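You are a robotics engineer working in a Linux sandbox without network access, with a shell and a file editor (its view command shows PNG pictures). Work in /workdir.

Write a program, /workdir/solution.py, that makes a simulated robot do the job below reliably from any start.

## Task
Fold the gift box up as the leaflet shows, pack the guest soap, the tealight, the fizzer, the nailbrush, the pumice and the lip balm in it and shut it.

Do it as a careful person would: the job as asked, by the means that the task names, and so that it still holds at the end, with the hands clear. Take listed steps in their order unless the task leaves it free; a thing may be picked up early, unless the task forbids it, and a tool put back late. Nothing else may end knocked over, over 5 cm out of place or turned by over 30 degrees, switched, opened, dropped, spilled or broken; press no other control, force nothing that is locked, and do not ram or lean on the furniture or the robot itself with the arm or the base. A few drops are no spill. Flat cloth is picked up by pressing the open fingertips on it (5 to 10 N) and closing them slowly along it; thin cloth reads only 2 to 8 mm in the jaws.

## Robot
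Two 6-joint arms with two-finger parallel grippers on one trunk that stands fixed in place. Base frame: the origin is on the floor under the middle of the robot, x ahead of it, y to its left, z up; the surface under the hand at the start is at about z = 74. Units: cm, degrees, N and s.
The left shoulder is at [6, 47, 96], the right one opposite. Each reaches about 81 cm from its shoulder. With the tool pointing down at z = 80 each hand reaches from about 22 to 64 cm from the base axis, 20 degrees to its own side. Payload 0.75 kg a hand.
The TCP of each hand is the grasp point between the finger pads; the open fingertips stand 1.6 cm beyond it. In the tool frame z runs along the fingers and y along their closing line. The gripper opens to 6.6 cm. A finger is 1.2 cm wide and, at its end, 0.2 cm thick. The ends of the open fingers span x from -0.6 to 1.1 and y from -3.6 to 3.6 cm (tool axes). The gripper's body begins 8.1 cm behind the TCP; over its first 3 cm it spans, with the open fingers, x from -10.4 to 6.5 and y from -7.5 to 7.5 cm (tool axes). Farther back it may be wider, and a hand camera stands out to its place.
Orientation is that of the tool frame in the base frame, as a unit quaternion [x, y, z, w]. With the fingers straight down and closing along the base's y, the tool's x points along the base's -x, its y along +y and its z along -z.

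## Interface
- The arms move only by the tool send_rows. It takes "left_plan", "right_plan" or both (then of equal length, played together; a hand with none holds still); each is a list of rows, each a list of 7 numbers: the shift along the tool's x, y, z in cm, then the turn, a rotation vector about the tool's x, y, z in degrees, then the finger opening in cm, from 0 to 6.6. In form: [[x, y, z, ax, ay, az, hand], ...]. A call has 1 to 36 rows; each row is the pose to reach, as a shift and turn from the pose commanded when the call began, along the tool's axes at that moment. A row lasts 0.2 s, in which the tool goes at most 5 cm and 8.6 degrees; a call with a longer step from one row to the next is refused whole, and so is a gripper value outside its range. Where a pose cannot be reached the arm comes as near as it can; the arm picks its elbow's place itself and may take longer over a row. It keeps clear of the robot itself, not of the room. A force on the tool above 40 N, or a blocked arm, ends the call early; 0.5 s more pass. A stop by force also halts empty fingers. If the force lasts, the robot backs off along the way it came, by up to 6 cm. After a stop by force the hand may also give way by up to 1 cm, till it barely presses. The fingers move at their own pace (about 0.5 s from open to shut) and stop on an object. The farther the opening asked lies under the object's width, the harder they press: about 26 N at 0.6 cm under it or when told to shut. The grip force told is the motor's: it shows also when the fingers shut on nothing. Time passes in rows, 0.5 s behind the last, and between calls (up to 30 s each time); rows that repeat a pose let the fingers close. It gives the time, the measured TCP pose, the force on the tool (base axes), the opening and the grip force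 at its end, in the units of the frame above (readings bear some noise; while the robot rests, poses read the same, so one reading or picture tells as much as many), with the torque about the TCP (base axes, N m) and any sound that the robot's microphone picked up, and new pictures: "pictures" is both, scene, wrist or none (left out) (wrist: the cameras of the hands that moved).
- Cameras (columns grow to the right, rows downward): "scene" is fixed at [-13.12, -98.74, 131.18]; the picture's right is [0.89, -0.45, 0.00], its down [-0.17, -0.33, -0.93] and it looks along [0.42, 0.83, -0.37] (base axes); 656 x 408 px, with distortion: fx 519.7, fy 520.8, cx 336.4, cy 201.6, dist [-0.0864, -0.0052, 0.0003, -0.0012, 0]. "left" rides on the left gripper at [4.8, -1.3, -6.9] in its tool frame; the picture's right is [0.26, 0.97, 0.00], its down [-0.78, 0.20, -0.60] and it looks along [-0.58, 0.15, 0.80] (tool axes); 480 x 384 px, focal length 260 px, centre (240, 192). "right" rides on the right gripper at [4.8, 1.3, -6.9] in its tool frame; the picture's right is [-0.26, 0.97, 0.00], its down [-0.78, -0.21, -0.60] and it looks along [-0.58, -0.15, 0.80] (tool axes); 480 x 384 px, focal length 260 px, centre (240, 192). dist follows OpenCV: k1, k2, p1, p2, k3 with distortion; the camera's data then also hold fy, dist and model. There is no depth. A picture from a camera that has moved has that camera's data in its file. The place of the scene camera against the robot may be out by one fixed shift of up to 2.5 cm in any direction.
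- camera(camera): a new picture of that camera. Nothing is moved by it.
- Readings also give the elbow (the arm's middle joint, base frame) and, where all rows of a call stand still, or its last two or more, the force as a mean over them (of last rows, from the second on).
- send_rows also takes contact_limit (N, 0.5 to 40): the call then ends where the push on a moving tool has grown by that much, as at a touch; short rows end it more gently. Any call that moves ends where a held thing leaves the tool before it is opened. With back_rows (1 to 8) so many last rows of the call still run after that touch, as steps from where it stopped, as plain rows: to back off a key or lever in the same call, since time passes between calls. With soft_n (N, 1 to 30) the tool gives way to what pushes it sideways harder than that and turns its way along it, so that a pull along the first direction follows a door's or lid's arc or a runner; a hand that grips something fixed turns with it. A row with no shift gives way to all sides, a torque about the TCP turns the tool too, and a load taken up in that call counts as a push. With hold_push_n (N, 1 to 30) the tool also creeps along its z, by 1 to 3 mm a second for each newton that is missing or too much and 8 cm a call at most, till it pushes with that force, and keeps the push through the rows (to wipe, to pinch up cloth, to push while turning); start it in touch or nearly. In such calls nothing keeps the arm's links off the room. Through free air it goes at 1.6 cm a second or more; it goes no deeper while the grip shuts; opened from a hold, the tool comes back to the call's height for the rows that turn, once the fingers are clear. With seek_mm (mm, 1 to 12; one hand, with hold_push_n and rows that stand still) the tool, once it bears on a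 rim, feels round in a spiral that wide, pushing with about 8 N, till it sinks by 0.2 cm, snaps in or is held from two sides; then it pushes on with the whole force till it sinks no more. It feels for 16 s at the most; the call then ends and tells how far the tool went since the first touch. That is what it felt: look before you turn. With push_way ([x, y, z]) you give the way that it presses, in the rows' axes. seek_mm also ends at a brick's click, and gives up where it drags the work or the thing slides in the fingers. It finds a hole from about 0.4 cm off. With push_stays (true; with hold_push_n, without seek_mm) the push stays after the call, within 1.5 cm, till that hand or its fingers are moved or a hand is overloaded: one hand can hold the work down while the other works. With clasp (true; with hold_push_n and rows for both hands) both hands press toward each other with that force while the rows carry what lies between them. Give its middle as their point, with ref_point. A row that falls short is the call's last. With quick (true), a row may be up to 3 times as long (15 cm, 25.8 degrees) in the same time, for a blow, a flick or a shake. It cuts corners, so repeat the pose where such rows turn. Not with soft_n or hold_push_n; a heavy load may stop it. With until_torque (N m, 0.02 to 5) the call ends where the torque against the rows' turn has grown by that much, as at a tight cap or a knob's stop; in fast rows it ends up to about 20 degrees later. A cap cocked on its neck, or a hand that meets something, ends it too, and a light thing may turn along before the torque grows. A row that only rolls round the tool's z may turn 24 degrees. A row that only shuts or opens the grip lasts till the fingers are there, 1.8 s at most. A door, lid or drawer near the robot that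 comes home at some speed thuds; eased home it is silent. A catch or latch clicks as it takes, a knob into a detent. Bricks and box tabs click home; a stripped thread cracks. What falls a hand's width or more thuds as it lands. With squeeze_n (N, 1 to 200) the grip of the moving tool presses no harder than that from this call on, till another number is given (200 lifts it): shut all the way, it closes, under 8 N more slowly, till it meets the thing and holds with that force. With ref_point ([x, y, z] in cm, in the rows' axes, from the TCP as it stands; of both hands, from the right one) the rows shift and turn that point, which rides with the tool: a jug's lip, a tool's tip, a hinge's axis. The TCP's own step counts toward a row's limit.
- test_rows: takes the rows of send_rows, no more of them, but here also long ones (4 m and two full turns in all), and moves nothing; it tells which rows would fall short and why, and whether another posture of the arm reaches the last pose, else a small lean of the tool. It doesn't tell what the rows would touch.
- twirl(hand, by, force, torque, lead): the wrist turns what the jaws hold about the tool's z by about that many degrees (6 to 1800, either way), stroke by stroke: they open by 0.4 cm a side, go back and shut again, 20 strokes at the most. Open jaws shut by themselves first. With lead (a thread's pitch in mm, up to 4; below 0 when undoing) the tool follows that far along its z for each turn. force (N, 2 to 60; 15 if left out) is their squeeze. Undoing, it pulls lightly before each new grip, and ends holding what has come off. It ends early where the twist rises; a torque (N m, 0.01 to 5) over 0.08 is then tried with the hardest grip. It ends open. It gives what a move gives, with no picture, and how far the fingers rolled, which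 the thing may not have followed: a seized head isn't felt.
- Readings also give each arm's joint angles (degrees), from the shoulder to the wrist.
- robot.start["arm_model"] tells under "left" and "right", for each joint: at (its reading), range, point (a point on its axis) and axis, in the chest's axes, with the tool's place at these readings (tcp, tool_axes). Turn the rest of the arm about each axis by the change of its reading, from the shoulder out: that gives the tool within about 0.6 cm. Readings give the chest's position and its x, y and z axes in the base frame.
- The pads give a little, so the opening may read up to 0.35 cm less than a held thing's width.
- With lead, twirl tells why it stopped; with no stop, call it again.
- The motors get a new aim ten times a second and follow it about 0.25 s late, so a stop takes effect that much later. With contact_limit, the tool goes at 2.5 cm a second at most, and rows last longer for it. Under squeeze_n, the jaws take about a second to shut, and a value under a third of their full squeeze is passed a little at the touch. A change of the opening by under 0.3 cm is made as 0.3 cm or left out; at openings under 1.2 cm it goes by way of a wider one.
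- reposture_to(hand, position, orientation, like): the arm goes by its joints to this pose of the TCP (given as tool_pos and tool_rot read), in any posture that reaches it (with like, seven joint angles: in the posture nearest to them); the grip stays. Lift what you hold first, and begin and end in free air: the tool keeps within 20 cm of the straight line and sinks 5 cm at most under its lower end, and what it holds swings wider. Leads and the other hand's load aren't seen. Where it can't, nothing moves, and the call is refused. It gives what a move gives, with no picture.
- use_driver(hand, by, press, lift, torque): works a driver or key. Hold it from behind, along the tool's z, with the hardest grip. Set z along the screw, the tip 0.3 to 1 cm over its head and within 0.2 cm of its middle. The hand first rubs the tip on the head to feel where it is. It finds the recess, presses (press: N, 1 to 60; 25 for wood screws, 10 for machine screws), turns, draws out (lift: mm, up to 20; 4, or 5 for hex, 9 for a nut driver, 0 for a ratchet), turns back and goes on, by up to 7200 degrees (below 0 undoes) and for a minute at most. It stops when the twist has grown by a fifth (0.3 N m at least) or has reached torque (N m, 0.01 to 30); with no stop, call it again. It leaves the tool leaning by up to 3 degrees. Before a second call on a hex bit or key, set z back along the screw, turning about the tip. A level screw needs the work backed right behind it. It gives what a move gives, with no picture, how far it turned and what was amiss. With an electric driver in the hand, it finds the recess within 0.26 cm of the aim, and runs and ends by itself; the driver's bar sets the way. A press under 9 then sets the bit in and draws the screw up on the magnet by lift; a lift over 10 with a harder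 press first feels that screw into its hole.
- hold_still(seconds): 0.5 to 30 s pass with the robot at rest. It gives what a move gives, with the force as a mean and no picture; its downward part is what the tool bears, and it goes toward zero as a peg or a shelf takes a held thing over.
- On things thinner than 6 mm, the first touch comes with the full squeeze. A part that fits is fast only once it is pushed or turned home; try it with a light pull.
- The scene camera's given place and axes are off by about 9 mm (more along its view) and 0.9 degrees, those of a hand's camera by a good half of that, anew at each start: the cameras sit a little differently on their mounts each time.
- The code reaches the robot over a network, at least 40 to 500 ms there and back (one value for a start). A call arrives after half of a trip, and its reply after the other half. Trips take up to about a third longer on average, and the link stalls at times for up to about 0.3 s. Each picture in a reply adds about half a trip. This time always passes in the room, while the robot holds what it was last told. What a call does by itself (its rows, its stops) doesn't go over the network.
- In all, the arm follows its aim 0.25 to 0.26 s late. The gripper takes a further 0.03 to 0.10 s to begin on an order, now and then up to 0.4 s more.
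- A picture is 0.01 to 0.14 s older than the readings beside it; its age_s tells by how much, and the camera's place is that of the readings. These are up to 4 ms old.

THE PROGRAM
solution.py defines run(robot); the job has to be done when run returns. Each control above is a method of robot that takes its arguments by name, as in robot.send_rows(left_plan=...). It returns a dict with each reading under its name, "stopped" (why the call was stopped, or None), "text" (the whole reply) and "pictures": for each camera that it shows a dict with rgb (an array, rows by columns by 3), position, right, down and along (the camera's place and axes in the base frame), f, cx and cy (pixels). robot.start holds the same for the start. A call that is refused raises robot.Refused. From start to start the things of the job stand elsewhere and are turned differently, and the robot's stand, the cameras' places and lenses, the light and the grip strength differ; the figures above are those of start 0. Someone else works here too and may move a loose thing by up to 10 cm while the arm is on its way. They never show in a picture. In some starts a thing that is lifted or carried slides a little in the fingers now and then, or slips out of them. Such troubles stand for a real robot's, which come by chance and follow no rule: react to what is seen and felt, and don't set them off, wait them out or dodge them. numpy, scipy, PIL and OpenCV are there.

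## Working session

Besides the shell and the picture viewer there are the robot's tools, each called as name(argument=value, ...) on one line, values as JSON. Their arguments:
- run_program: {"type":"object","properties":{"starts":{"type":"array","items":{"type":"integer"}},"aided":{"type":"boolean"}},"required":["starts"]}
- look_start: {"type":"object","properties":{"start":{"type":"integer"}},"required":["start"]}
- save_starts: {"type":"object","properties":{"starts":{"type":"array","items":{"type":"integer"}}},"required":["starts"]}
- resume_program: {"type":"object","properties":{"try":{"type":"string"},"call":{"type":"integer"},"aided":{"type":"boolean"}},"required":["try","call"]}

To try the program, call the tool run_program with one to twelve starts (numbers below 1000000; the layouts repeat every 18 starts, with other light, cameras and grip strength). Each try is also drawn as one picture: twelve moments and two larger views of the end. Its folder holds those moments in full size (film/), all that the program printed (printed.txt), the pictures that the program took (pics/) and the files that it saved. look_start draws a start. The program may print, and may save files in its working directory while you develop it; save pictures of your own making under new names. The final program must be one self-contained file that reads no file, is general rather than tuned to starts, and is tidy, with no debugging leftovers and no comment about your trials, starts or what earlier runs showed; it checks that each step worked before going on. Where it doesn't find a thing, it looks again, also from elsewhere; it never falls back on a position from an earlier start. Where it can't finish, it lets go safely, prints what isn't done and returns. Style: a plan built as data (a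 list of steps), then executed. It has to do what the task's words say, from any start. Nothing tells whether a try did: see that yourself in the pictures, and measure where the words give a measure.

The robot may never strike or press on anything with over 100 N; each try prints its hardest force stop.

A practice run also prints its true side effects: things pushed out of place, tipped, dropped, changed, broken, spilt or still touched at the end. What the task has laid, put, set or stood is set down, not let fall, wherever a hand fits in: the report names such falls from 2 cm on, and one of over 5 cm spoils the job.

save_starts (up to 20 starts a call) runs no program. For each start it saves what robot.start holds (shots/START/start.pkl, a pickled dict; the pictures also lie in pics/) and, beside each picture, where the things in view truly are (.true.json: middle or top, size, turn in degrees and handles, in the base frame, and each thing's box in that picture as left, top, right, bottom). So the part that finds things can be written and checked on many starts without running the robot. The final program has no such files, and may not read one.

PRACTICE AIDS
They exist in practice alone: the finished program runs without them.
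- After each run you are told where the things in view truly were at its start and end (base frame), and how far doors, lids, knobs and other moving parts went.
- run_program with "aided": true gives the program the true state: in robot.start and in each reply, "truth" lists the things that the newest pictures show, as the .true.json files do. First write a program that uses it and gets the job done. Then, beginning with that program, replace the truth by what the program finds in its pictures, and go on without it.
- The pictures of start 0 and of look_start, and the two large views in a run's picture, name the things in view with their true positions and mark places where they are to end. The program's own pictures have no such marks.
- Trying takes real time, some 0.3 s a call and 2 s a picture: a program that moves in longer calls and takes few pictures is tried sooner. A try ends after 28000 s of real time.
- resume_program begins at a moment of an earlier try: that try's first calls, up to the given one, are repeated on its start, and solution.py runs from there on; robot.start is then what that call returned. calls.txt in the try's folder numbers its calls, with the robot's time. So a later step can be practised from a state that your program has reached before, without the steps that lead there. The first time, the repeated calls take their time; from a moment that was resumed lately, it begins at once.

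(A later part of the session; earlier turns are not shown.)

```bash
cd /workdir && cat dev/harness.py dev/build.py dev/ed.py dev/lg.sh dev/sp.sh dev/cb.py dev/fr2.py exp/front.py; ls dev exp
```

```text
import pickle, base64, zlib, time, traceback, builtins
np.set_printoptions(suppress=True, linewidth=200, precision=2)
LOG=[]; VIEWS=[]; OFF=np.zeros(3); ASSIST=False; UNTIL=None; STEPS=None; BRIEF=[]; STEP=-1; SPY=()
def note(*a): LOG.append('%d %.0f '%(REC.n,REC.t)+' '.join(map(str,a)))
def print(*a): note('##',*a); BRIEF.append('%d '%REC.n+' '.join(map(str,a)).replace('Trying to ','')[:110])
def tname(p): return p.replace(' wing',' lid wing').replace('flap','lid flap')
ab=lambda k:''.join(w[0] for w in k.split()).upper() if ' ' in k else k
class Rec:
    def __init__(s, robot, n0=0):
        s.robot=robot; s.start=robot.start; s.Refused=robot.Refused; s.log=[]; s.n=n0; s.truth={}; s.fresh={}; s.hands=None; s.t=0; s._old={}
        s.eat(robot.start)
    def eat(s, r):
        s.t=r.get('time',s.t)
        if r.get('truth') and r.get('pictures'):
            s.fresh={t['name'].replace('gift box ',''):t for t in r['truth']}; s.truth.update(s.fresh)
    def __getattr__(s, k):
        f=getattr(s.robot,k)
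        def g(**kw):
            spy=k=='send_rows' and STEP in SPY
            if spy: kw['pictures']='both'
            try: r=f(**kw)
            except s.Refused as e: note('REFUSED',k,e); raise
            s.n+=1; s.eat(r)
            e=dict(n=s.n,call=k,kw=kw,reply={a:b for a,b in r.items() if a not in('pictures','truth')},pics=list(r.get('pictures',{})))
            if s.hands is not None: e['arms']={a.name:dict(aim=a.aim.copy(),cal=a.calibration.copy(),drag=a.drag.copy()) for a in s.hands.arms}
            s.log.append(e)
            x=[l for l in r.get('text','').split('\n') if l and (not l.startswith(('left','right','time','chest','taken','stops so','stopped')) or 'reach' in l)]
            if r.get('stopped') or x: note('!!',(r.get('stopped') or '')[:90],x)
            if spy and s.hands is not None: note('spy',s.news(),s.where())
            return r
        return g
    def where(s):
        t=s.truth.get('gift box')
        if not t: return ''
        p=vec(*t['centre'][:2],t['yaw'])+OFF; R=rot_z(p[2])
        return 'box %s '%p.round(1)+' '.join('%s %s F%s'%(a.name[0],((a.pose(np.array(s.log[-1]['reply'][a.name+'_joint angles'])[[0,1,3,4,5,6]])[0]-vec(*p[:2],74))@R).round(1),(np.array(s.log[-1]['reply'][a.name+'_wrist_force'])@R).round()) for a in s.hands.arms)
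    def news(s):
        now={ab(k):'%.0f'%(t['now']+0.01) for k,t in sorted(s.fresh.items()) if 'now' in t}
        out=' '.join('%s=%s'%(k,v) for k,v in now.items() if abs(float(s._old.get(k,0))-float(v))>0.9); s._old.update(now); return out
def true_box(b):
    t=REC.fresh.get('gift box'); place=vec(*t['centre'][:2],t['yaw'])+OFF if t else None
    return place,{p:REC.fresh[tname(p)]['now'] for p in PANELS if 'now' in REC.fresh.get(tname(p),{})}
_view=Hands.view
def _logged(self,arm):
    v=_view(self,arm)
    VIEWS.append(dict(n=REC.n,arm=arm.name,joints=arm.joints.copy(),gap=arm.gap,cal=arm.calibration.copy(),png=cv2.imencode('.png',v.rgb)[1].tobytes(),f=v.focal,c=v.centre,truth=dict(REC.truth),fresh=list(REC.fresh),off=OFF.copy(),other=self.other(arm).joints.copy()))
    return v
Hands.view=_logged
_track=track; SHARES=[]
def track(*a):
    r=_track(*a); SHARES.append(round(r[2],2)); return r
_glance=Bench.glance
def glance(b,arm,search=False):
    before=b.box; doubts=dict(b.doubts); SHARES.clear(); ok=_glance(b,arm,search)
    VIEWS[-1].update(prior=(before.place,before.angles,doubts),post=(b.box.place,b.box.angles,dict(b.doubts)),search=search)
    place,ang=true_box(b); s='glance %s%s #%d %s'%(arm.name[0],'*'*search,len(VIEWS)-1,SHARES)
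    s+=' '+' '.join('%s=%.0f~%.0f'%(ab(p),b.box.angles[p],b.doubts[p]) for p in PANELS if doubts[p]>4 or abs(b.box.angles[p]-before.angles[p])>3)
    if place is not None:
        e=wrap(b.box.place-place); bad={p:a for p,a in ang.items() if abs(a-b.box.angles[p])>5}
        s+=' err %s | %s'%(e.round(1),REC.news())
        if bad: s+=' BAD '+' '.join('%s %.0f/%.0f'%(ab(p),b.box.angles[p],a) for p,a in bad.items())
        if ASSIST:
            if np.hypot(*e[:2])>0.7 or abs(e[2])>2.5: b.box=b.box.at(place); s+=' SETPLACE'
            bad|={p:a for p,a in ang.items() if b.doubts[p]>4.9}
            b.box=b.box.bent(bad); b.doubts|={p:2.0 for p in bad}; ok=True
    else: s+=' at %s'%b.box.place.round(1)
    note(s); return ok
Bench.glance=glance
_shift=Bench.shift
def shift(b,place): note('shift',b.box.place.round(1),'->',place.round(1)); _shift(b,place)
Bench.shift=shift
_prep=Bench.prepare
def prepare(b,make,liked):
    arm,T=_prep(b,make,liked); note('prepared',arm.name,'q',arm.aim.round(),'hold',b.holder[0].aim.round()); return arm,T
Bench.prepare=prepare
_miss=Bench.miss
def miss(b,arm,stroke,touch):
    m=_miss(b,arm,stroke,touch); note('   miss',(m@rot_z(b.box.place[2])).round(2),'F',(arm.force@rot_z(b.box.place[2])).round()); return m
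Bench.miss=miss
_sight=sight_ware
def sight_ware(b,views,name,*a):
    r=_sight(b,views,name,*a); t=REC.fresh.get(name); VIEWS[-1]['ware']=name
    note('sight #%d'%(len(VIEWS)-1),name,r,b.wares.get(name),t and (vec(*t['centre'][:2],t['yaw'])+OFF).round(1),sorted(round(c,1) for c,m,p in find_wares.options if m==name)); return r
_held=Haul.held_by
def held_by(h,arm): note('gap %.2f of %.1f'%(arm.gap,h.width)); return _held(h,arm)
Haul.held_by=held_by
def checkpoint(b,name,index):
    h=b.holder and (b.hands.arms.index(b.holder[0]),[(t.point,t.force) for t in b.holder[1].touches],tuple(b.holder[1][1:]),b.holder[2])
    st=dict(n=REC.n,arms=[dict(a.__dict__) for a in b.hands.arms],place=b.box.place,angles=b.box.angles,holder=h,depth=list(b.depth.values()),off=OFF.copy(),index=index,first=FIRST,
        rest={k:v for k,v in b.__dict__.items() if k not in('hands','box','holder','depth')})
    pickle.dump(st,open('ck_%s.pkl'%name,'wb'))
def begin(robot):
    global REC,FIRST
    sts=[pickle.loads(zlib.decompress(base64.b64decode(s))) for s in STATE]
    now=np.array([np.array(robot.start[n+'_joint angles'])[[0,1,3,4,5,6]] for n in('left','right')])
    st=min(sts,key=lambda s:np.abs(np.array([a['joints'] for a in s['arms']])-now).sum()) if sts and robot.start['time']>1 else None
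    REC=Rec(robot,st['n'] if st else 0); hands=Hands(REC); REC.hands=hands; b=Bench(hands)
    if st:
        for a,d in zip(hands.arms,st['arms']): a.__dict__.update(d)
        b.__dict__.update(st['rest']); b.box=Box(st['place'],st['angles']); b.depth=dict(zip(hands.arms,st['depth'])); OFF[:]=st['off']; FIRST=st['first']
        if st['holder']:
            i,t,rest,held=st['holder']; b.holder=hands.arms[i],Stroke([Touch(p,b.box,f) for p,f in t],*rest),held
    return b,st
def save(b):
    pickle.dump(REC.log,open('log.pkl','wb')); open('log.txt','w').write('\n'.join(LOG)+'\n')
    pickle.dump(dict(views=VIEWS,cal={a.name:a.calibration for a in b.hands.arms}),open('views.pkl','wb'))
    builtins.print('\n'.join(BRIEF[-5:]))
def run(robot):
    global FIRST,STEP
    t0=time.time(); b,st=begin(robot); k=-1
    try:
        if not st:
            if not attempt(b,Step('find',chart_table)): return
            FIRST=b.box.place; VIEWS[0]['place']=FIRST; g=REC.truth.get('gift box')
            if g: OFF[:]=wrap(FIRST-vec(*g['centre'][:2],g['yaw']))
            note('charted',FIRST,'off',OFF,'edge',b.edge,'leaflet',b.leaflet[0],{n[:3]:p.round(1).tolist() for n,p in b.wares.items()})
        plan=make_plan(Box(FIRST))
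        for k in range(st['index'] if st else 0,min(st['index']+STEPS,len(plan)) if st and STEPS else UNTIL or len(plan)):
            STEP=k; checkpoint(b,str(k),k); note('== step',k,plan[k].what)
            if not attempt(b,plan[k],TRIES): break
        else: k+=1; checkpoint(b,str(k),k)
        attempt(b,Step('clear',finish),1)
    except Exception: print(traceback.format_exc()[-700:]); BRIEF.append(LOG[-1][-400:])
    finally:
        BRIEF.append('reached step %d, call %d, t %.0f, real %.0f'%(k,REC.n,REC.t,time.time()-t0)); save(b)
TRIES=6
# usage: build.py "python settings or file" [run:checkpoint ...]
import sys,glob,base64,zlib,pickle,os
src=''.join(open(f).read() for f in sorted(glob.glob('/workdir/src/*.py')))
state=[]
for a in sys.argv[2:]:
    run,ck=a.split(':'); raw=open(f'/workdir/runs/{run}/ck_{ck}.pkl','rb').read(); state.append(base64.b64encode(zlib.compress(raw)).decode())
    print(run,'resume call',pickle.loads(raw)['n'])
extra=open(sys.argv[1]).read() if os.path.exists(sys.argv[1]) else sys.argv[1]
out=src+'\nSTATE=%r\n'%state+open('/workdir/dev/harness.py').read()+'\n'+extra+'\n'
compile(out,'solution.py','exec'); open('/workdir/solution.py','w').write(out)
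def edit(f,*pairs):
    p='/workdir/'+(f if '/' in f else 'src/'+f+'.py'); s=open(p).read()
    for a,b in zip(pairs[::2],pairs[1::2]):
        assert s.count(a)==1,(f,s.count(a),a[:70]); s=s.replace(a,b)
    open(p,'w').write(s)
def between(f,a,b,new):
    p='/workdir/'+(f if '/' in f else 'src/'+f+'.py'); s=open(p).read()
    i=s.index(a); k=s.index(b,i+1) if b else len(s); open(p,'w').write(s[:i]+new+s[k:])
#!/bin/bash
# lg.sh run from to
sed 's/np.float64//g; s/  */ /g; s/\[ /[/g; s/\. / /g; s/\.\]/]/g' runs/$1/log.txt | awk -v a=$2 -v b=$3 '$1>=a && $1<=b' | cut -c1-${4:-200}
#!/bin/bash
# sp.sh run from to : spy lines without the box place and the idle arm
sed 's/np.float64//g; s/  */ /g; s/\[ /[/g; s/\. / /g; s/\.\]/]/g' runs/$1/log.txt | awk -v a=$2 -v b=$3 '$1>=a && $1<=b' | grep -v 'miss\|glance\|prepared' | sed 's/ spy//; s/box \[[^]]*\]//; s/stopped in row.*hand)//' | sed "s/ $4 \[[^]]*\] F\[[^]]*\]//" | cut -d' ' -f1,3- | cut -c1-130
# cb.py run a b : calls in the box frame (box place from the last logged view)
exec(open('/workdir/dev/env.py').read())
run=sys.argv[1]; L=pickle.load(open(f'/workdir/runs/{run}/log.pkl','rb')); a,b=int(sys.argv[2]),int(sys.argv[3])
V=[v for v in pickle.load(open(f'/workdir/runs/{run}/views.pkl','rb'))['views'] if 'post' in v and v['n']<=a]
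p=V[-1]['post'][0]; R=rot_z(p[2]); O=vec(*p[:2],74); print('box',p.round(1))
arms={x.name:x for x in ideal_arms()}
f=lambda v,n=1:' '.join(('%.'+str(n)+'f')%x for x in v)
for e in L:
    if a<=e['n']<=b:
        r=e['reply']; s='%d'%e['n']
        for n,arm in arms.items():
            if (n+'_plan' in e['kw'] or e['kw'].get('hand')==n) and (len(sys.argv)<5 or n[0] in sys.argv[4]):
                arm.read(r); arm.calibration=e['arms'][n]['cal']; tip,rot=arm.pose()
                s+=' |%s %s aim %s g%.1f/%.1f F %s'%(n[0],f((tip-O)@R),f((arm.pose(e['arms'][n]['aim'])[0]-O)@R),arm.gap,e['kw'].get(n+'_plan',[[0]*7])[-1][6],f(arm.force@R,0))
        print(s,'click'*r.get('text','').count('click'),(r.get('stopped') or '')[:40])
# fr2.py runs: tip y,z in the fold phase of the front roll
exec(open('/workdir/dev/env.py').read())
import re,os
st=rolling(Box((0,0,0))); print('nominal',' '.join('%.1f,%.1f'%tuple(st.pose(t,st.turns[12])[0][1:]-(0,74)) for t in st.touches[6:15]))
for run in sys.argv[1:]:
    L=pickle.load(open(f'/workdir/runs/{run}/log.pkl','rb')); txt=open(f'/workdir/runs/{run}/log.txt').read()
    a=int(re.search(r'(\d+) \d+ == step 4',txt).group(1))
    Vs=pickle.load(open(f'/workdir/runs/{run}/views.pkl','rb'))['views']
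    def op(e): return [(x,e['kw'][x+'_plan'][-1][6]) for x in('left','right') if x+'_plan' in e['kw']]
    i,n=[(i,x) for i,e in enumerate(L) if a<e['n'] for x,o in op(e) if abs(o-4.5)<1e-6][0]
    v=[v for v in Vs if 'post' in v and v['n']<=L[i]['n']][-1]; p=v['post'][0]; R=rot_z(p[2]); O=vec(*p[:2],74)
    arm={x.name:x for x in ideal_arms()}[n]; s=''; last=None
    for e in L[i:i+10]:
        r=e['reply']
        if r.get('stopped') and 'left the' in r['stopped']: continue
        arm.read(r); arm.calibration=e['arms'][n]['cal']; tip,rot=arm.pose(); t=(tip-O)@R
        s+=' %.1f,%.1f'%(t[1],t[2])
    T=v['truth']; print(run[-2:],n[0],s,'|',' '.join('%.0f'%T[k]['now'] for k in('left side','right side','left front ear','right front ear')),'err',(wrap(p-vec(*T['gift box']['centre'][:2],T['gift box']['yaw'])-v['off'])@R).round(1))
SPY=(4,); UNTIL=5
_click=click_front; ABORT=[1]
def click_front(b,w):
    if ABORT and not b.hands.clicks: ABORT.pop(); raise Failed('TEST abort')
    _click(b,w)
dev:
bot1.py
build.py
calls.py
cam.py
cb.py
ck.py
crop.py
dry.py
ed.py
env.py
feas.pkl
flatfit.py
fr.py
fr2.py
harness.py
harness_old.py
kin.py
layouts.pkl
layouts.py
lg.py
lg.sh
lib0.py
mont.py
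ov.py
pp.py
pr.py
rect.py
sp.sh
t1.py
t10.py
t11.py
t12.py
t13.py
t14.py
t2.py
t20.py
t21.py
t22.py
t3.py
t30.py
t31.py
t32.py
t4.py
t5.py
t6.py
t7.py
t8.py
t9.py
tables.pkl
tables.py
trk.py

exp:
e1.py
e10.py
e11.py
e12.py
e13.py
e14.py
e15.py
e16.py
e17.py
e18.py
e19.py
e2.py
e20.py
e21.py
e22.py
e23.py
e24.py
e25.py
e26.py
e27.py
e28.py
e29.py
e3.py
e30.py
e31.py
e32.py
e4.py
e5.py
e6.py
e7.py
e8.py
e9.py
front.py
lib.py
```

```bash
cd /workdir && dev/lg.sh 062_start35 20 135 170 | cut -c1-170
```

```text
20 63 glance l #20 [(0.83)] err [-0.1 0.1 -0.3] | 
24 73 glance r #21 [(0.88)] err [0.2 -0.5 -0.2] | 
24 73 prepared right q [43 32 99 43 50 64] hold [41 52 85 55 32 66]
25 76 miss [-0.34 -0.09 0.28] F [-5 -4 18]
26 78 miss [-0.37 -0.26 -0.02] F [-2 -2 13]
27 81 miss [0.12 -0.51 0.01] F [-1 -1 -5]
28 86 miss [1.03 -0.75 0.75] F [-2 2 -6]
30 93 glance r* #22 [(0.79)] LS=6~3 err [-0.1 -0.2 0.3] | BAD LS 6/0
33 102 miss [0.55 -0.67 0.35] F [-12 -1 3]
34 103 miss [0.25 -0.54 0.08] F [-13 -1 4]
35 104 miss [0.02 -0.38 -0.17] F [-13 -1 3]
36 105 miss [-0.22 -0.33 -0.31] F [-14 -1 3]
37 106 miss [-0.35 -0.3 -0.49] F [-14 -1 4]
39 112 glance r* #23 [(0.84)] LS=15~3 LFE=-3~2 LBE=-5~3 err [-0.1 -0 -0 ] | BAD LS 15/0
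39 112 ## Trying to fold up the near side: the finger did not get under the left side.
43 124 glance r* #24 [(0.87)] err [0 0 -0.1] | 
45 132 glance l #25 [(0.83)] err [-0.1 0 -0.3] | 
49 143 glance r #26 [(0.84)] LBE=-1~2 err [-0 0.1 -0 ] | 
49 143 prepared right q [43 31 99 43 50 -114] hold [41 52 84 54 32 66]
50 146 miss [-0.31 0.11 0.17] F [-6 -1 16]
51 149 miss [-0.02 -0.47 0.06] F [-12 -0 -4]
52 154 miss [1.04 -0.8 0.77] F [-2 1 -6]
54 160 glance r* #27 [(0.85)] LS=6~3 err [-0.1 -0.1 0 ] | BAD LS 6/0
56 166 miss [-0.24 -0.1 0.05] F [-2 -2 14]
57 169 miss [0.07 -0.65 -0.04] F [-7 1 -6]
58 174 miss [1.1 -0.87 0.8 ] F [-2 0 -6]
60 181 glance r* #28 [(0.85)] LS=6~3 err [-0.1 -0.1 0 ] | LS=1 BAD LS 6/1
63 190 miss [0.61 -0.74 0.38] F [-13 0 3]
64 191 miss [0.29 -0.58 0.04] F [-13 -1 2]
65 192 miss [-0.02 -0.46 -0.09] F [-13 -1 3]
66 194 miss [-0.09 -0.4 -0.28] F [-13 -1 3]
67 194 miss [-0.29 -0.34 -0.39] F [-14 -0 4]
69 201 glance r* #29 [(0.75)] LS=22~3 LFE=-2~3 LBE=-8~3 err [0.1 -0.1 0.2] | BAD LS 22/1
72 209 miss [0.54 -0.79 0.4 ] F [-13 -1 2]
73 210 miss [0.26 -0.57 0.1 ] F [-13 -1 3]
74 211 miss [-0.02 -0.42 -0.16] F [-13 -1 2]
75 212 miss [-0.16 -0.36 -0.3 ] F [-14 -2 3]
76 213 miss [-0.32 -0.23 -0.56] F [-14 -1 3]
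78 219 glance r* #30 [(0.77)] LS=21~3 LFE=-1~3 LBE=-7~3 err [0.1 -0.1 0.3] | BAD LS 21/1
81 228 miss [0.56 -0.76 0.45] F [-14 0 2]
82 229 miss [0.2 -0.45 0.02] F [-14 -2 3]
83 230 miss [0.02 -0.4 -0.15] F [-13 -0 2]
84 231 miss [-0.12 -0.34 -0.3 ] F [-15 -1 2]
85 232 miss [-0.33 -0.23 -0.52] F [-13 -1 3]
87 238 glance r* #31 [(0.77)] LS=22~3 LFE=-1~3 LBE=-7~3 err [0.1 -0.2 0.2] | BAD LS 22/1
87 238 ## Trying to fold up the near side: the left side springs back too far.
91 250 glance l* #32 [(0.81)] LS=26~2 err [-0 0.1 -0 ] | BAD LS 26/1 LBE -7/0
92 256 glance l #33 [(0.57)] err [-0.1 0.4 -0.2] | BAD LS 25/1
96 267 glance r #34 [(0.81)] LS=13~2 err [-0.2 -0.3 -0 ] | BAD LS 13/1
96 267 prepared right q [41 25 112 66 39 22] hold [42 52 84 54 32 -132]
99 274 miss [0.56 -0.75 0.28] F [-11 -0 3]
100 275 miss [0.18 -0.56 -0.03] F [-11 -0 3]
101 276 miss [0.06 -0.33 -0.13] F [-11 -0 4]
102 277 miss [-0.13 -0.25 -0.25] F [-11 -0 3]
103 278 miss [-0.27 -0.18 -0.48] F [-11 -1 3]
105 284 glance r* #35 [(0.79)] LS=15~3 LFE=1~3 LBE=-3~3 err [-0 -0.1 -0.3] | LS=2 BAD LS 15/2
105 284 ## Trying to fold up the near side: the finger did not get under the left side.
109 295 glance l* #36 [(0.86)] err [-0.1 -0 -0.4] | 
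110 303 glance l #37 [(0.75)] err [0.1 0.1 -0.3] | 
114 313 glance r #38 [(0.85)] err [0.1 -0.2 -0.2] | 
114 313 prepared right q [56 31 93 0 52 107] hold [38 53 81 52 35 127]
115 316 miss [-0.25 -0.15 0.19] F [-2 1 16]
116 319 miss [0.07 -0.72 0.01] F [-9 -0 -4]
117 324 miss [0.92 -0.73 0.79] F [-2 1 -6]
119 330 glance r* #39 [(0.85)] LS=6~2 err [-0.3 -0.1 -0.2] | 
122 339 miss [0.51 -0.68 0.38] F [-13 -2 1]
123 340 miss [0.21 -0.49 0.09] F [-13 -4 2]
124 341 miss [0.09 -0.39 -0.13] F [-12 -3 2]
125 342 miss [-0.19 -0.29 -0.29] F [-14 -3 3]
126 343 miss [-0.27 -0.15 -0.46] F [-16 -3 2]
128 349 glance r* #40 [(0.75)] LS=17~3 LFE=-2~3 LBE=-2~3 err [0.1 -0.1 -0.2] | LS=3 BAD LS 17/2
128 349 ## Trying to fold up the near side: the finger did not get under the left side.
132 361 glance r* #41 [(0.79)] err [-0.1 -0 -0.2] | 
134 368 glance l #42 [(0.77)] LBE=2~2 err [0.1 0.1 -0.4] | 
```

```bash
cd /workdir && dev/lg.sh 062_start35 0 19 250 | tail -5; dev/lg.sh 062_start35 135 175 170; cat dev/trk.py dev/ov.py; cat src/e_view.py src/f_track.py
```

```text
19 55 charted [41 0.15 38.42] off [-0.2 0.15 0.42] edge 22.600000000000005 leaflet [78.96 -16.9 83.36] {'fiz': [51.1, 34.7, 0.0], 'tea': [45.8, 26.7, 0.0], 'gue': [30.5, 36.7, 45.0], 'nai': [38.5, -30.1, 37.5], 'lip': [48.3, -29.5, 0.0], 'pum': [49.8
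19 55 == step 0 fold up the near side
138 380 glance r #43 [(0.9)] err [-0.1 0 -0.4] | 
138 380 prepared right q [56 32 92 0 53 -73] hold [38 54 80 51 35 128]
139 383 miss [-0.21 -0.15 0.19] F [-0 -1 15]
140 386 miss [0.03 -0.6 0.05] F [-5 2 -4]
141 392 miss [-0.04 -0.56 -0.05] F [-9 -0 -8]
143 398 glance r* #44 [(0.84)] LS=14~2 err [-0.1 -0.2 -0.4] | LS=12
146 406 miss [0.12 -0.15 0.28] F [-18 -3 3]
147 407 miss [0.06 -0.17 0.21] F [-17 -3 5]
148 408 miss [0.02 -0.24 -0.02] F [-16 -2 4]
149 409 miss [-0.2 -0.26 0.15] F [-19 -4 11]
150 411 miss [-0.37 -0.31 0.64] F [-23 -5 25]
152 417 glance r* #45 [(0.94)] LS=79~2 LFE=-17~3 LBE=-20~2 err [0.2 -0.1 -0.4] | LBE=-18 LS=78
155 423 miss [-0.09 -0.21 0.02] F [-14 -3 2]
156 425 miss [0.04 -0.19 -0.05] F [-11 -1 2]
157 426 miss [-0.01 -0.23 -0.23] F [-16 -2 4]
158 427 miss [-0.26 -0.22 0.14] F [-20 -4 12]
159 428 miss [-0.27 -0.28 0.61] F [-16 -4 24]
160 429 miss [-0.25 -0.25 0.56] F [-14 -4 27]
161 430 miss [-0.26 -0.22 0.56] F [-12 -2 30]
162 431 miss [-0.24 -0.22 0.51] F [-11 -2 33]
164 438 glance r* #46 [(0.78)] LS=92~2 LFE=-42~2 LBE=-44~2 err [0.1 0 -0.3] | LBE=-42 LS=93
164 438 == step 1 fold up the far side
168 453 glance r #47 [(0.94)] err [0.1 0 -0.5] | LFE=-42
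172 463 glance l #48 [(0.7)] err [-0 0.1 -0.7] | 
172 463 prepared left q [39 44 72 15 39 -22] hold [42 48 94 65 31 118]
173 466 miss [-0.17 0.19 0.06] F [-3 13 16]
174 470 miss [-0.17 -0.1 0.14] F [12 -1 -2]
175 476 miss [-0.18 -0.16 0.23] F [15 -11 -4]
exec(open('/workdir/dev/ov.py').read().split("if __name__")[0])
import time
ab=lambda k:''.join(w[0] for w in k.split()).upper() if ' ' in k else k
ALL='all' in sys.argv
for run in [a for a in sys.argv[1:] if a!='all']:
    V=load_views(run)
    for k,v in enumerate(V):
        if 'prior' not in v.d: continue
        place,ang,doubts=v.d['prior']
        if max(doubts.values())<=4.9 and not ALL: continue
        t=time.time(); box,d,share=track(v,Box(place,ang),doubts,0.7); tb=truth_box(v)
        fresh=lambda p: tname(p) in v.d['fresh']
        print(run[-7:],k,'%.2f'%share,wrap(box.place-tb.place).round(1),' '.join('%s=%.0f~%.0f/%.0f%s%s'%(ab(p),box.angles[p],d[p],tb.angles[p],'' if fresh(p) else '?','!!' if abs(box.angles[p]-tb.angles[p])>6 and d[p]<5 and fresh(p) else '') for p in PANELS if doubts[p]>4.9),'%.1fs'%(time.time()-t))
exec(open('/workdir/dev/env.py').read())
def tname(p): return 'gift box '*0+p.replace(' wing',' lid wing').replace('flap','lid flap')
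def truth_box(v):
    T=v.d['truth']; g=T['gift box']
    return Box(vec(*g['centre'][:2],g['yaw'])+v.d['off'],{p:T[tname(p)]['now'] for p in PANELS if 'now' in T.get(tname(p),{})})
def draw(v,box,col=(255,0,0),im=None,s=1):
    im=cv2.resize(v.rgb,None,fx=s,fy=s,interpolation=cv2.INTER_CUBIC) if im is None else im
    if box is not None:
        _,px,_=outline(v,box,np.arange(len(EDGE_POINTS)),v.camera)
        for p in px: cv2.circle(im,tuple(np.round(p*s-0.5).astype(int)),1,col,-1)
    return im
if __name__=='__main__':
    ims=[]
    cachev={}
    for a in sys.argv[1:]:
        run,ks=a.split(':')
        V=cachev.setdefault(run,None) or load_views(run); cachev[run]=V
        for k in ks.split(','):
            v=V[int(k)]; im=draw(v,None)
            cv2.putText(im,run[-7:]+' #'+k,(5,14),0,0.5,(255,255,0),1); ims.append(im)
    grid_png(ims,3)


# ---------------------------------------------------------------- pictures

GRID_CORNER = vec(-10, -75)
GRID_SIZE = 130, 150


class View:
    """A picture with its camera, and which of its pixels are card and which are robot."""

    def __init__(self, picture, arm=None):
        self.arm = arm
        self.rgb = np.asarray(picture["rgb"])
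        self.focal = vec(picture["f"], picture.get("fy", picture["f"]))
        self.centre = vec(picture["cx"], picture["cy"])
        self.dist = picture.get("dist")
        colour = self.rgb.astype(np.float32)
        self.chroma = (colour[..., 1] + colour[..., 2]) / 2 - colour[..., 0]
        self.value = colour.max(2)
        self.teal = np.clip(2 * self.chroma / (self.value + 8), 0, 1)
        self.card = self.teal > 0.5
        dark = cv2.morphologyEx(((self.value < 78) & ~self.card).astype(np.uint8), cv2.MORPH_OPEN, np.ones((7, 7)))
        if arm is None:
            self.camera = (np.array(picture["position"], float),
                           np.column_stack([picture[k] for k in ("right", "down", "along")]))
        else:
            self.joints = arm.joints.copy()
            self.camera = arm.camera(self.joints)
            parts = np.split(finger_points(arm.gap)[:, :3], 2)
            for side, finger in zip((1, -1), parts):
                finger[:, 1] -= 0.11 * side * finger[:, 2]
            if arm.gap > arm.opening + 2:
                parts.append(vec(*product((-3, 3), (-arm.gap / 2, arm.gap / 2), (-2, 1))))
            for part in parts:
                hull = cv2.convexHull(np.clip(self.project(part, arm.mount()), -9999, 9999).astype(np.int32))
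                cv2.fillConvexPoly(dark, hull, 1)
        self.hidden = (cv2.dilate(dark, np.ones((7, 7))) > 0).astype(np.float32)
        self.evidence = np.where(self.card, np.float32(1), self.hidden - 1)

    @cached_property
    def cuts(self):
        """How much each pixel speaks for a cut edge of card, which shows as a thin brown line with dark flutes."""
        red, _, blue = np.log(cv2.GaussianBlur(self.rgb.astype(np.float32), (0, 0), 0.6) + 10).transpose(2, 0, 1)
        brown = cv2.morphologyEx(red - blue, cv2.MORPH_TOPHAT, np.ones((7, 7))) / 0.3 - 0.3
        fluted = cv2.morphologyEx(red, cv2.MORPH_BLACKHAT, np.ones((7, 7))) / 0.5 - 0.3
        line = np.clip(np.maximum(brown, 0) + np.maximum(fluted, 0), 0, 1) * (red - blue > 0.05)
        return (5 * cv2.GaussianBlur(line, (0, 0), 1) - 0.5 - self.teal) * (1 - self.hidden)

    def project(self, points, camera=None):
        place, axes = camera or self.camera
        local = (points - place) @ axes
        flat = local[..., :2] / np.maximum(local[..., 2:], 1e-2)
        if self.dist is not None:
            r2 = np.minimum(np.sum(flat ** 2, -1, keepdims=True), 1.5)
            flat = flat * (1 + self.dist[0] * r2 + self.dist[1] * r2 ** 2)
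        return self.centre + self.focal * flat

    def rays(self, pixels, camera=None):
        flat = (pixels - self.centre) / self.focal
        return np.concatenate([flat, np.ones(flat.shape[:-1] + (1,))], -1) @ (camera or self.camera)[1].T

    def lookup(self, image, pixels, outside=0.0):
        return map_coordinates(np.asarray(image, np.float32), [pixels[..., 1] - 0.5, pixels[..., 0] - 0.5],
                               order=1, cval=outside)

    def fitness(self, point):
        """How well the picture shows what lies round a point: in full, from near and from above."""
        pixels = self.project(point + vec(*product((-2.5, 0, 2.5), (-2.5, 0, 2.5), (1,))))
        way = self.camera[0] - point
        return np.mean(self.lookup(self.hidden, pixels, 1.0) < 0.1) ** 3 * way[2] ** 2 / np.linalg.norm(way) ** 3

    def across(self, points, outward, along, camera=None):
        """The pixels of edge points and the picture's directions square to the edge and out of it."""
        pixels = self.project(points, camera)
        tangent = self.project(points + 0.02 * along, camera) - pixels
        normal = np.column_stack([tangent[:, 1], -tangent[:, 0]])
        normal /= np.linalg.norm(normal, axis=1, keepdims=True) + 1e-9
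        side = np.sum(normal * (self.project(points + 0.02 * outward, camera) - pixels), 1)
        return pixels, normal * np.where(side < 0, -1, 1)[:, None]

    def card_edges(self, pixels, normals, window):
        """Where the card ends along each normal, nearest to the pixel: which were found, and their offsets."""
        steps = np.arange(-window - 3, window + 3.01, 0.5)
        ray = pixels[:, None] + normals[:, None] * steps[None, :, None]
        card = self.lookup(self.card, ray) >= 0.5
        free = self.lookup(self.hidden, ray, 1.0) < 0.1
        edge = card[:, 6:-7] & ~card[:, 7:-6] & card[:, :-13] & ~card[:, 12:-1] & free[:, 12:-1] & free[:, 7:-6]
        nearest = np.where(edge, np.abs(steps[6:-7]), 1e3).argmin(1)
        profile = np.take_along_axis(self.lookup(self.chroma, ray), nearest[:, None] + np.arange(13), 1)
        share = np.clip(profile / np.maximum(profile[:, :2].mean(1, keepdims=True), 1), 0, 1)
        return edge.any(1), steps[nearest] - 0.25 + 0.5 * share.sum(1)

    def card_map(self):
        """The table from above, a cell a centimetre: 1 where the view shows card, -1 where it shows none."""
        x, y = np.meshgrid(*(np.arange(n) for n in GRID_SIZE), indexing="ij")
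        pixels = self.project(np.dstack([x + GRID_CORNER[0], y + GRID_CORNER[1], np.full(x.shape, TABLE)]))
        return self.lookup(self.evidence, pixels)


def match_box(evidence, box, eye, shift, spin):
    """The place, within a shift and a spin of its own, where the box as seen from an eye best covers a card map."""
    best = -np.inf, None
    for angle in box.place[2] + np.arange(-spin, spin + 0.1, 3):
        mask = np.zeros((65, 65), np.uint8)
        turned = box.at((*box.place[:2], angle))
        for name in PANELS:
            sight = turned.corners(name) - eye
            shadow = eye + sight * (TABLE - eye[2]) / np.minimum(sight[:, 2:], -1)
            cells = (shadow[:, :2] - box.place[:2] + 32)[:, ::-1]
            cv2.fillConvexPoly(mask, np.round(cells * 16).astype(np.int32), 255, cv2.LINE_AA, 4)
        score = cv2.matchTemplate(evidence, cv2.erode(mask, np.ones((2, 2))) / np.float32(255), cv2.TM_CCORR)
        x, y = np.meshgrid(*(np.arange(n) + 31.5 + c for n, c in zip(score.shape, GRID_CORNER)), indexing="ij")
        away = np.hypot(x - box.place[0], y - box.place[1]) / shift
        score = np.where(away > 1, -np.inf, score - 4 * away ** 2 - 4 * ((angle - box.place[2]) / spin) ** 2)
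        k = np.unravel_index(score.argmax(), score.shape)
        if score[k] > best[0]:
            best = score[k], vec(x[k], y[k], wrap(angle))
    return best[1]


LOOKS = np.array([leaning(azimuth, lean, roll) for lean in (8, 22, 36, 50) for azimuth in range(0, 360, 30)
                  for roll in range(-180, 180, 20)])


def in_sight(places, axes, targets):
    """Which targets a hand's camera at each of some poses sees past its open fingers."""
    local = (targets - places[:, None]) @ axes
    u, v = np.moveaxis(local[..., :2] / np.maximum(local[..., 2:], 1e-2), -1, 0)
    return (np.abs(u) < 0.85) & (v > -0.68) & (v < np.where(np.abs(u) < 0.25, 0.6, -0.28))


def vantages(arm, other, targets, blocks, ranges):
    """Free postures from which an arm's camera looks down at some targets, its places, and the targets it sees."""
    place, axes = arm.mount()
    sight = np.concatenate([LOOKS @ axes @ unit((0, v, 1)) for v in (-0.45, 0.0)])
    steep = sight[:, 2] < -0.8
    rots = np.concatenate([np.concatenate([LOOKS, LOOKS])[steep]] * len(ranges))
    eyes = np.concatenate([targets.mean(0) - sight[steep] * reach for reach in ranges])
    tips = eyes - rots @ place
    q, margin = arm.reach(tips, rots)
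    fit = np.flatnonzero((margin > 8) & (np.abs(q[:, 3]) < 80))
    if len(fit):
        fit = fit[np.min([*room(tips[fit], rots[fit], WIDE_OPEN, blocks),
                          apart(tips[fit], rots[fit], WIDE_OPEN, other) - 1], 0) > 3]
    seen = in_sight(eyes[fit], rots[fit] @ axes, targets)
    ways = targets - eyes[fit, None]
    balls = hand_balls(other.opening)
    for middle, radius in zip(placed(balls, *other.pose()), balls[:, 3]):
        offset = (middle - eyes[fit])[:, None]
        share = np.clip(np.sum(offset * ways, -1) / np.sum(ways ** 2, -1), 0, 1)
        seen &= np.linalg.norm(offset - share[..., None] * ways, axis=-1) > radius + 0.5
    return q[fit], eyes[fit], seen


# ---------------------------------------------------------------- following the box in pictures

def is_cut(name, a, b):
    """Whether a panel's edge between two corners is a cut and no crease."""
    creases = [other.crease for other in PANELS.values() if other.parent == name] + [PANELS[name].crease]
    return not any(np.linalg.norm(np.cross(c - a, unit(b - a))) < 0.01 and np.linalg.norm(c - (a + b) / 2) < 1
                   for c in creases)


def edge_samples():
    """Points on the edges of both faces of each panel, the ways out and along there, the panel's number, and
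    whether the edge is a cut."""
    samples = [(a + (b - a) * t + face * UP, normal, unit(b - a), (k, is_cut(name, a, b), 0))
               for k, (name, panel) in enumerate(PANELS.items()) for a, b, normal in panel.edges()
               for count in [int(np.linalg.norm(b - a) / 0.6)] for t in (np.arange(count) + 0.5) / max(count, 1)
               for face in (CARD / 2, -CARD / 2)]
    points, outward, along, kind = np.array(samples).transpose(1, 0, 2)
    return points, outward, along, kind[:, 0].astype(int), kind[:, 1] > 0


def panel_planes():
    """Nine planes round each panel: their normals, a point on each, and whether it is a cut edge."""
    planes = []
    for name, panel in PANELS.items():
        own = [(normal, a, is_cut(name, a, b)) for a, b, normal in panel.edges()]
        own += [(face * UP, panel.crease + face * UP * CARD / 2, False) for face in (1, -1)]
        planes.append(own + own[-1:] * (9 - len(own)))
    return [np.array([[plane[k] for plane in own] for own in planes]) for k in range(3)]


EDGE_POINTS, EDGE_OUTWARD, EDGE_ALONG, EDGE_OWNER, EDGE_CUT = edge_samples()
PLANE_NORMALS, PLANE_POINTS, PLANE_CUT = panel_planes()
STATES = [[rolled(wall, fold) for wall in range(0, 71, 5) for fold in range(0, 141, 10)],
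          [{"back wall": wall, "lid": lid} for wall in range(0, 91, 3) for lid in range(-4, 97, 4)],
          *([{name: angle} for angle in range(-60 if "ear" in name else 0, 125, 2)]
            for name in PANELS if name.endswith(("side", "ear", "wing", "flap")))]


def edges_of(names):
    return np.flatnonzero(np.isin(EDGE_OWNER, [list(PANELS).index(name) for name in names]))


def edge_points(box, chosen):
    """Some edge samples in the base frame, and their panels' turns."""
    shifts, rots = (np.array(part)[EDGE_OWNER[chosen]] for part in zip(*map(box.carry, PANELS)))
    return shifts + np.einsum("nij,nj->ni", rots, EDGE_POINTS[chosen]), rots


def shoot(box, eye, rays):
    """How many of its lengths each ray goes till it meets the box, and whether it meets a printed face."""
    shifts, rots = map(np.array, zip(*map(box.carry, PANELS)))
    normals = np.einsum("pij,pkj->kpi", rots, PLANE_NORMALS)
    ahead = np.sum(normals * (shifts + np.einsum("pij,pkj->kpi", rots, PLANE_POINTS) - eye), -1)
    rate = normals @ rays.T
    meet = ahead[..., None] / np.where(np.abs(rate) < 1e-9, 1e-9, rate)
    entering = np.where(rate < 0, meet, -np.inf)
    enter = entering.max(0)
    depth = np.where((enter < np.where(rate < 0, np.inf, meet).min(0)) & (enter > 0), enter, np.inf)
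    first = depth.argmin(0)
    plane = entering[:, first, np.arange(len(rays))].argmax(0)
    return depth.min(0), np.isfinite(depth.min(0)) & ~PLANE_CUT[first, plane]


def outline(view, box, chosen, camera):
    """Those edge samples at which the picture should show a printed face end: numbers, pixels and ways out."""
    points, rots = edge_points(box, chosen)
    outward, along = (np.einsum("nij,nj->ni", rots, ways[chosen]) for ways in (EDGE_OUTWARD, EDGE_ALONG))
    pixels, normals = view.across(points, outward, along, camera)
    keep = np.all([view.lookup(view.hidden, pixels + k * normals, 1.0) < 0.1 for k in (-3, 3)], 0)
    keep[keep] = shoot(box, camera[0], points[keep] - camera[0])[0] > 0.995
    chosen, pixels, normals = chosen[keep], pixels[keep], normals[keep]
    inner, outer = (shoot(box, camera[0], view.rays(pixels + k * normals, camera))[1] for k in (-0.7, 0.7))
    keep = inner != outer
    return chosen[keep], pixels[keep], (normals * np.where(inner, 1, -1)[:, None])[keep]


def face_ends(view, pixels, normals, window):
    """How sharply a printed face ends near each pixel, and how far along the normal."""
    steps = np.arange(-window - 1.5, window + 1.51, 0.5)
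    ray = pixels[:, None] + normals[:, None] * steps[None, :, None]
    level = np.mean([view.lookup(view.teal, ray + k * (normals[:, None, ::-1] * (1, -1))) for k in (-2, 0, 2)], 0)
    fall = (level[:, :-4] - level[:, 4:]) * (view.lookup(view.hidden, ray[:, 2:-2], 1.0) < 0.1)
    peak = 1 + (np.minimum(fall, 0.45) + 0.05 * fall - 0.15 * np.abs(steps[2:-2]) / window)[:, 1:-1].argmax(1)
    near = np.clip(peak[:, None] + np.arange(-3, 4), 0, fall.shape[1] - 1)
    weight = np.maximum(np.take_along_axis(fall, near, 1), 1e-3) ** 2
    return np.sqrt(weight.max(1)), np.sum(weight * steps[2 + near], 1) / weight.sum(1)


def agreement(view, box, shown, moving):
    """How well a picture bears out the area that some panels cover and the cut edges of the moving ones, in pixels."""
    mask = np.zeros(view.card.shape, np.uint8)
    for name in shown:
        corners = np.clip(view.project(box.corners(name)) - 0.5, -2000, 2000)
        cv2.fillConvexPoly(mask, np.round(corners * 8).astype(np.int32), 1, cv2.LINE_8, 3)
    chosen = edges_of(moving)[::2]
    chosen = chosen[EDGE_CUT[chosen]]
    points, rots = edge_points(box, chosen)
    points, sight = points - rots[:, :, 2] * CARD / 2, view.camera[0] - points
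    facing = np.einsum("nij,nj,ni->n", rots, EDGE_OUTWARD[chosen], sight) / np.linalg.norm(sight, axis=1) ** 3
    areas = 0.6 * CARD * view.focal[0] ** 2 * np.maximum(facing, 0)
    areas *= shoot(box, view.camera[0], points - view.camera[0])[0] > 0.995
    return np.sum(view.evidence[mask > 0]) + areas @ view.lookup(view.cuts, view.project(points))


def scan(view, box, doubts, states):
    """Of some states of a few creases, the one within their doubts that a picture bears out best by far, or none."""
    creases = list(states[0])
    lost = {name for crease, doubt in doubts.items() if doubt > 12 and crease not in creases for name in family(crease)}
    shown = [name for name in PANELS if name not in lost]
    moving = [name for name in family(creases[0]) if name not in lost]
    states = [state for state in states if all(abs(state[name] - box.angles[name]) <= doubts[name] + 2 for name in creases)]
    if not (moving and states):
        return {}
    boxes = [box.bent(state) for state in states]
    scores = np.array([agreement(view, bent, shown, moving) for bent in boxes])
    ends = np.array([[bent.on(name, PANELS[name].length) for name in creases] for bent in boxes])
    rivals = np.linalg.norm(ends - ends[scores.argmax()], axis=-1).max(1) > 1.1 * len(creases)
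    return states[scores.argmax()] if scores.max() > scores[rivals].max(initial=-np.inf) + 30 else {}


def refine(view, box, doubts, shift, windows):
    """Fit the place and the creases that are in doubt by a few degrees to a picture.
    Gives the box, the doubts that are left and the share of its outline that fits."""
    lost = {name for crease, doubt in doubts.items() if doubt > 12 for name in family(crease)}
    free = [name for name, doubt in doubts.items() if doubt > 0 and name not in lost]
    chosen = edges_of([name for name in PANELS if name not in lost])
    pivot = box.point(0, 0)

    def state(x):
        tilt = turn((x[4], x[5], 0))
        return (Box(x[:3], box.angles | dict(zip(free, x[6:]))),
                (pivot + tilt @ (view.camera[0] - pivot) + x[3] * UP, tilt @ view.camera[1]))

    x = mean = vec(*box.place, 0, 0, 0, *(box.angles[name] for name in free))
    spread = vec(shift, shift, 3 * shift, 0.2, 0.5, 0.5, *(doubts[name] for name in free))
    for window in windows:
        seen, pixels, normals = outline(view, state(x)[0], chosen, state(x)[1])
        sharp, offset = face_ends(view, pixels, normals, window)
        found = sharp > 0.25
        if found.sum() < 12:
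            return box, doubts, 0.0
        target = (pixels + normals * offset[:, None])[found]

        def miss(values):
            now, camera = state(values)
            return np.sum((view.project(edge_points(now, seen[found])[0], camera) - target) * normals[found], 1)

        x, covariance = solve(miss, x, mean, spread, 2.5, max(window / 4, 1), 2)
    left = dict(zip(free, np.sqrt(np.diag(covariance))[6:]))
    return state(x)[0], doubts | left, np.sum(np.abs(miss(x)) < 1.3) / max(len(seen), 30)


def track(view, box, doubts, shift):
    """Fit the box to a picture, from a place that may be out by a shift and creases that are in doubt.
    Gives the box, the doubts that are left and the share of its outline that fits."""
    box, doubts = refine(view, box, doubts, shift, (18, 12, 7, 4))[0], dict(doubts)
    for states in STATES:
        if max(doubts[name] for name in states[0]) > 12:
            angles = scan(view, box, doubts, states)
            box, doubts = box.bent(angles), doubts | dict.fromkeys(angles, 4.5)
    return refine(view, box, doubts, shift, (8, 5, 3, 3))
```

```bash
cd /workdir && python dev/ov.py 062_start35:22,23,27,29,30,44; cat dev/env.py
```

```text
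import sys,glob,pickle
exec(''.join(open(f).read() for f in sorted(glob.glob('/workdir/src/*.py'))))
np.set_printoptions(suppress=True, linewidth=200, precision=2)
def ideal_arms():
    r={n+k:v for n in('left','right') for k,v in (('_joint angles',[30,10,0,80,0,80,0]),('_opening',6.6),('_wrist_force',[0,0,0]))}
    return Arm('left',r),Arm('right',r)
def load_views(run):
    D=pickle.load(open(f'/workdir/runs/{run}/views.pkl','rb')); out=[]
    for d in D['views']:
        a={x.name:x for x in ideal_arms()}[d['arm']]; a.joints=d['joints']; a.gap=d['gap']; a.calibration=d['cal'] if np.any(d['cal']) else D['cal'][d['arm']]
        v=View(dict(rgb=cv2.imdecode(np.frombuffer(d['png'],np.uint8),1),f=d['f'][0],fy=d['f'][1],cx=d['c'][0],cy=d['c'][1]),a); v.d=d; out.append(v)
    return out
def grid_png(ims,cols,path='/workdir/v/a.png',scale=1):
    from PIL import Image
    ims=list(ims)+[0*ims[0]]*(-len(ims)%cols)
    im=Image.fromarray(np.vstack([np.hstack(ims[r:r+cols]) for r in range(0,len(ims),cols)]).astype(np.uint8))
    im.resize((int(im.width*scale),int(im.height*scale)),Image.LANCZOS).save(path)
```

View /workdir/v/a.png

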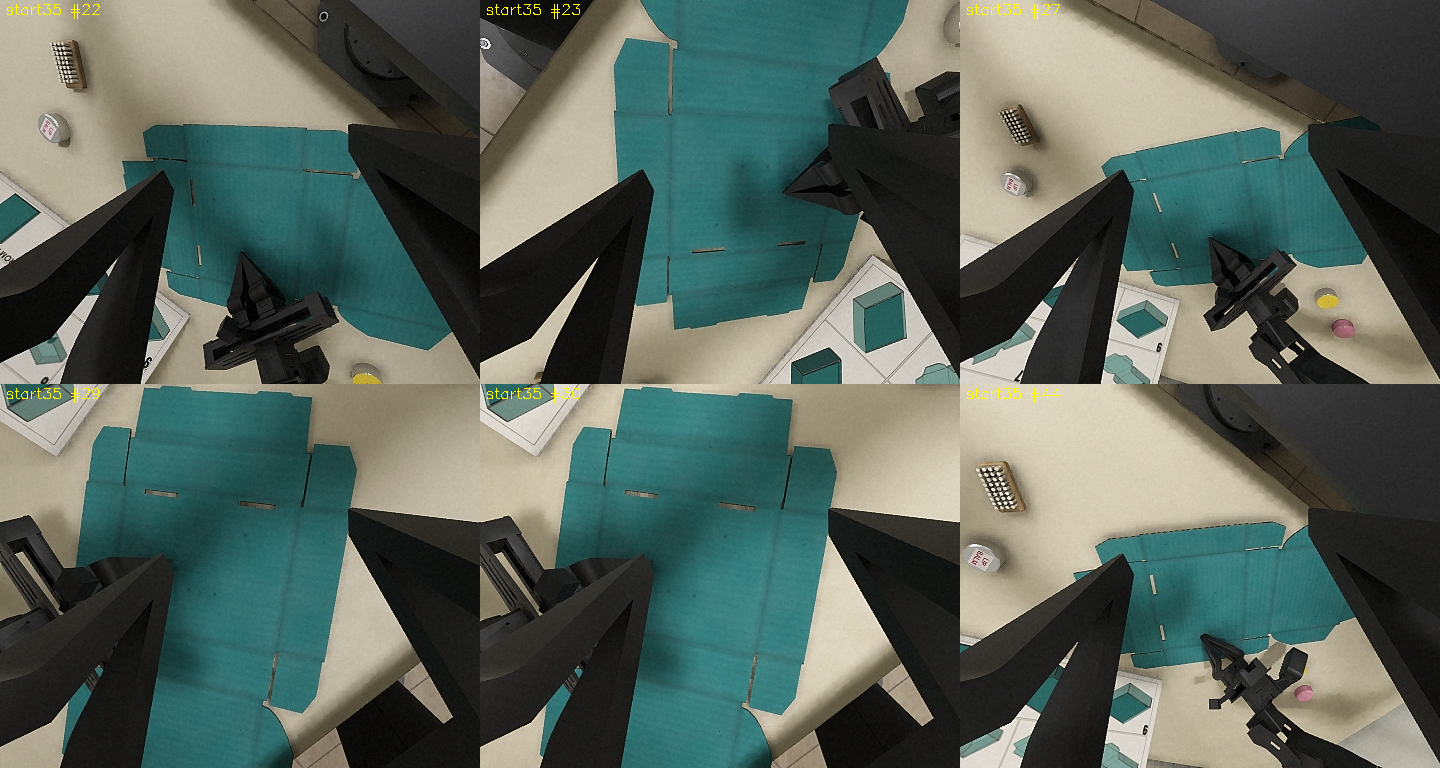

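```bash
cd /workdir && cat dev/pr.py; ls runs | awk -F_ '{print $1}' | sort | uniq -c | tail -12
```

```text
# pr.py runs: every pry with its outcome
exec(open('/workdir/dev/env.py').read())
import re
def tname(p): return p.replace(' wing',' lid wing').replace('flap','lid flap')
tot={}
for run in sys.argv[1:]:
    lines=open(f'/workdir/runs/{run}/log.txt').read().split('\n'); Vs=pickle.load(open(f'/workdir/runs/{run}/views.pkl','rb'))['views']
    L={e['n']:e for e in pickle.load(open(f'/workdir/runs/{run}/log.pkl','rb'))}
    first=Vs[0]['place']; plan=make_plan(Box(first)); step=None; out=''
    for k,l in enumerate(lines):
        m=re.search(r'== step (\d+)',l)
        if m: step=int(m.group(1)); out+='\n   %d:'%step if step in(0,1,4,7,8,9) else ''
        if step not in(0,1,4,7,8,9) or ' miss ' not in l: continue
        n=int(l.split()[0]); e=L[n]; plans=[v for kk,v in e['kw'].items() if kk.endswith('_plan') and v[-1][6]>6]
        if not plans or len(plans[0])<14 or ' miss ' not in lines[k-1] or int(lines[k-1].split()[0])!=n-1: continue
        if len([x for kk,x in L[n-1]['kw'].items() if kk.endswith('_plan')][0])<5 or not L[n+1]['pics']: continue
        g=lambda s:np.array(re.search(r'miss \[(.*?)\]',s).group(1).split(),float)
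        panel='front wall' if step==4 else plan[step].arguments[0]
        v=[v for v in Vs if v['n']>n and 'post' in v][:2]; v=[x for x in v if tname(panel) in x['fresh']] or v
        true=v[0]['truth'].get(tname(panel),{}).get('now',np.nan); est=v[0]['post'][1][panel]
        ax=1 if step in(4,8) else 0; sg=-1 if (step==4 or side_of(panel)<0) else 1
        a,b=g(lines[k-1]),g(l)
        out+=' [%d e%+.1f z%+.1f > %+.1f z%+.1f = %.0f/%.0f]'%(n,sg*a[ax],a[2],sg*b[ax],b[2],true,est)
        tot.setdefault(step,[]).append(true>(2.5 if step==4 else 3))
    print(run[-7:],out.replace('\n  ',' '))
print({k:'%d/%d'%(sum(v),len(v)) for k,v in tot.items()})
      1 051
      1 052
      1 053
      4 054
      4 055
     12 056
      1 057
      1 058
      1 059
      1 060
     12 061
     12 062
```

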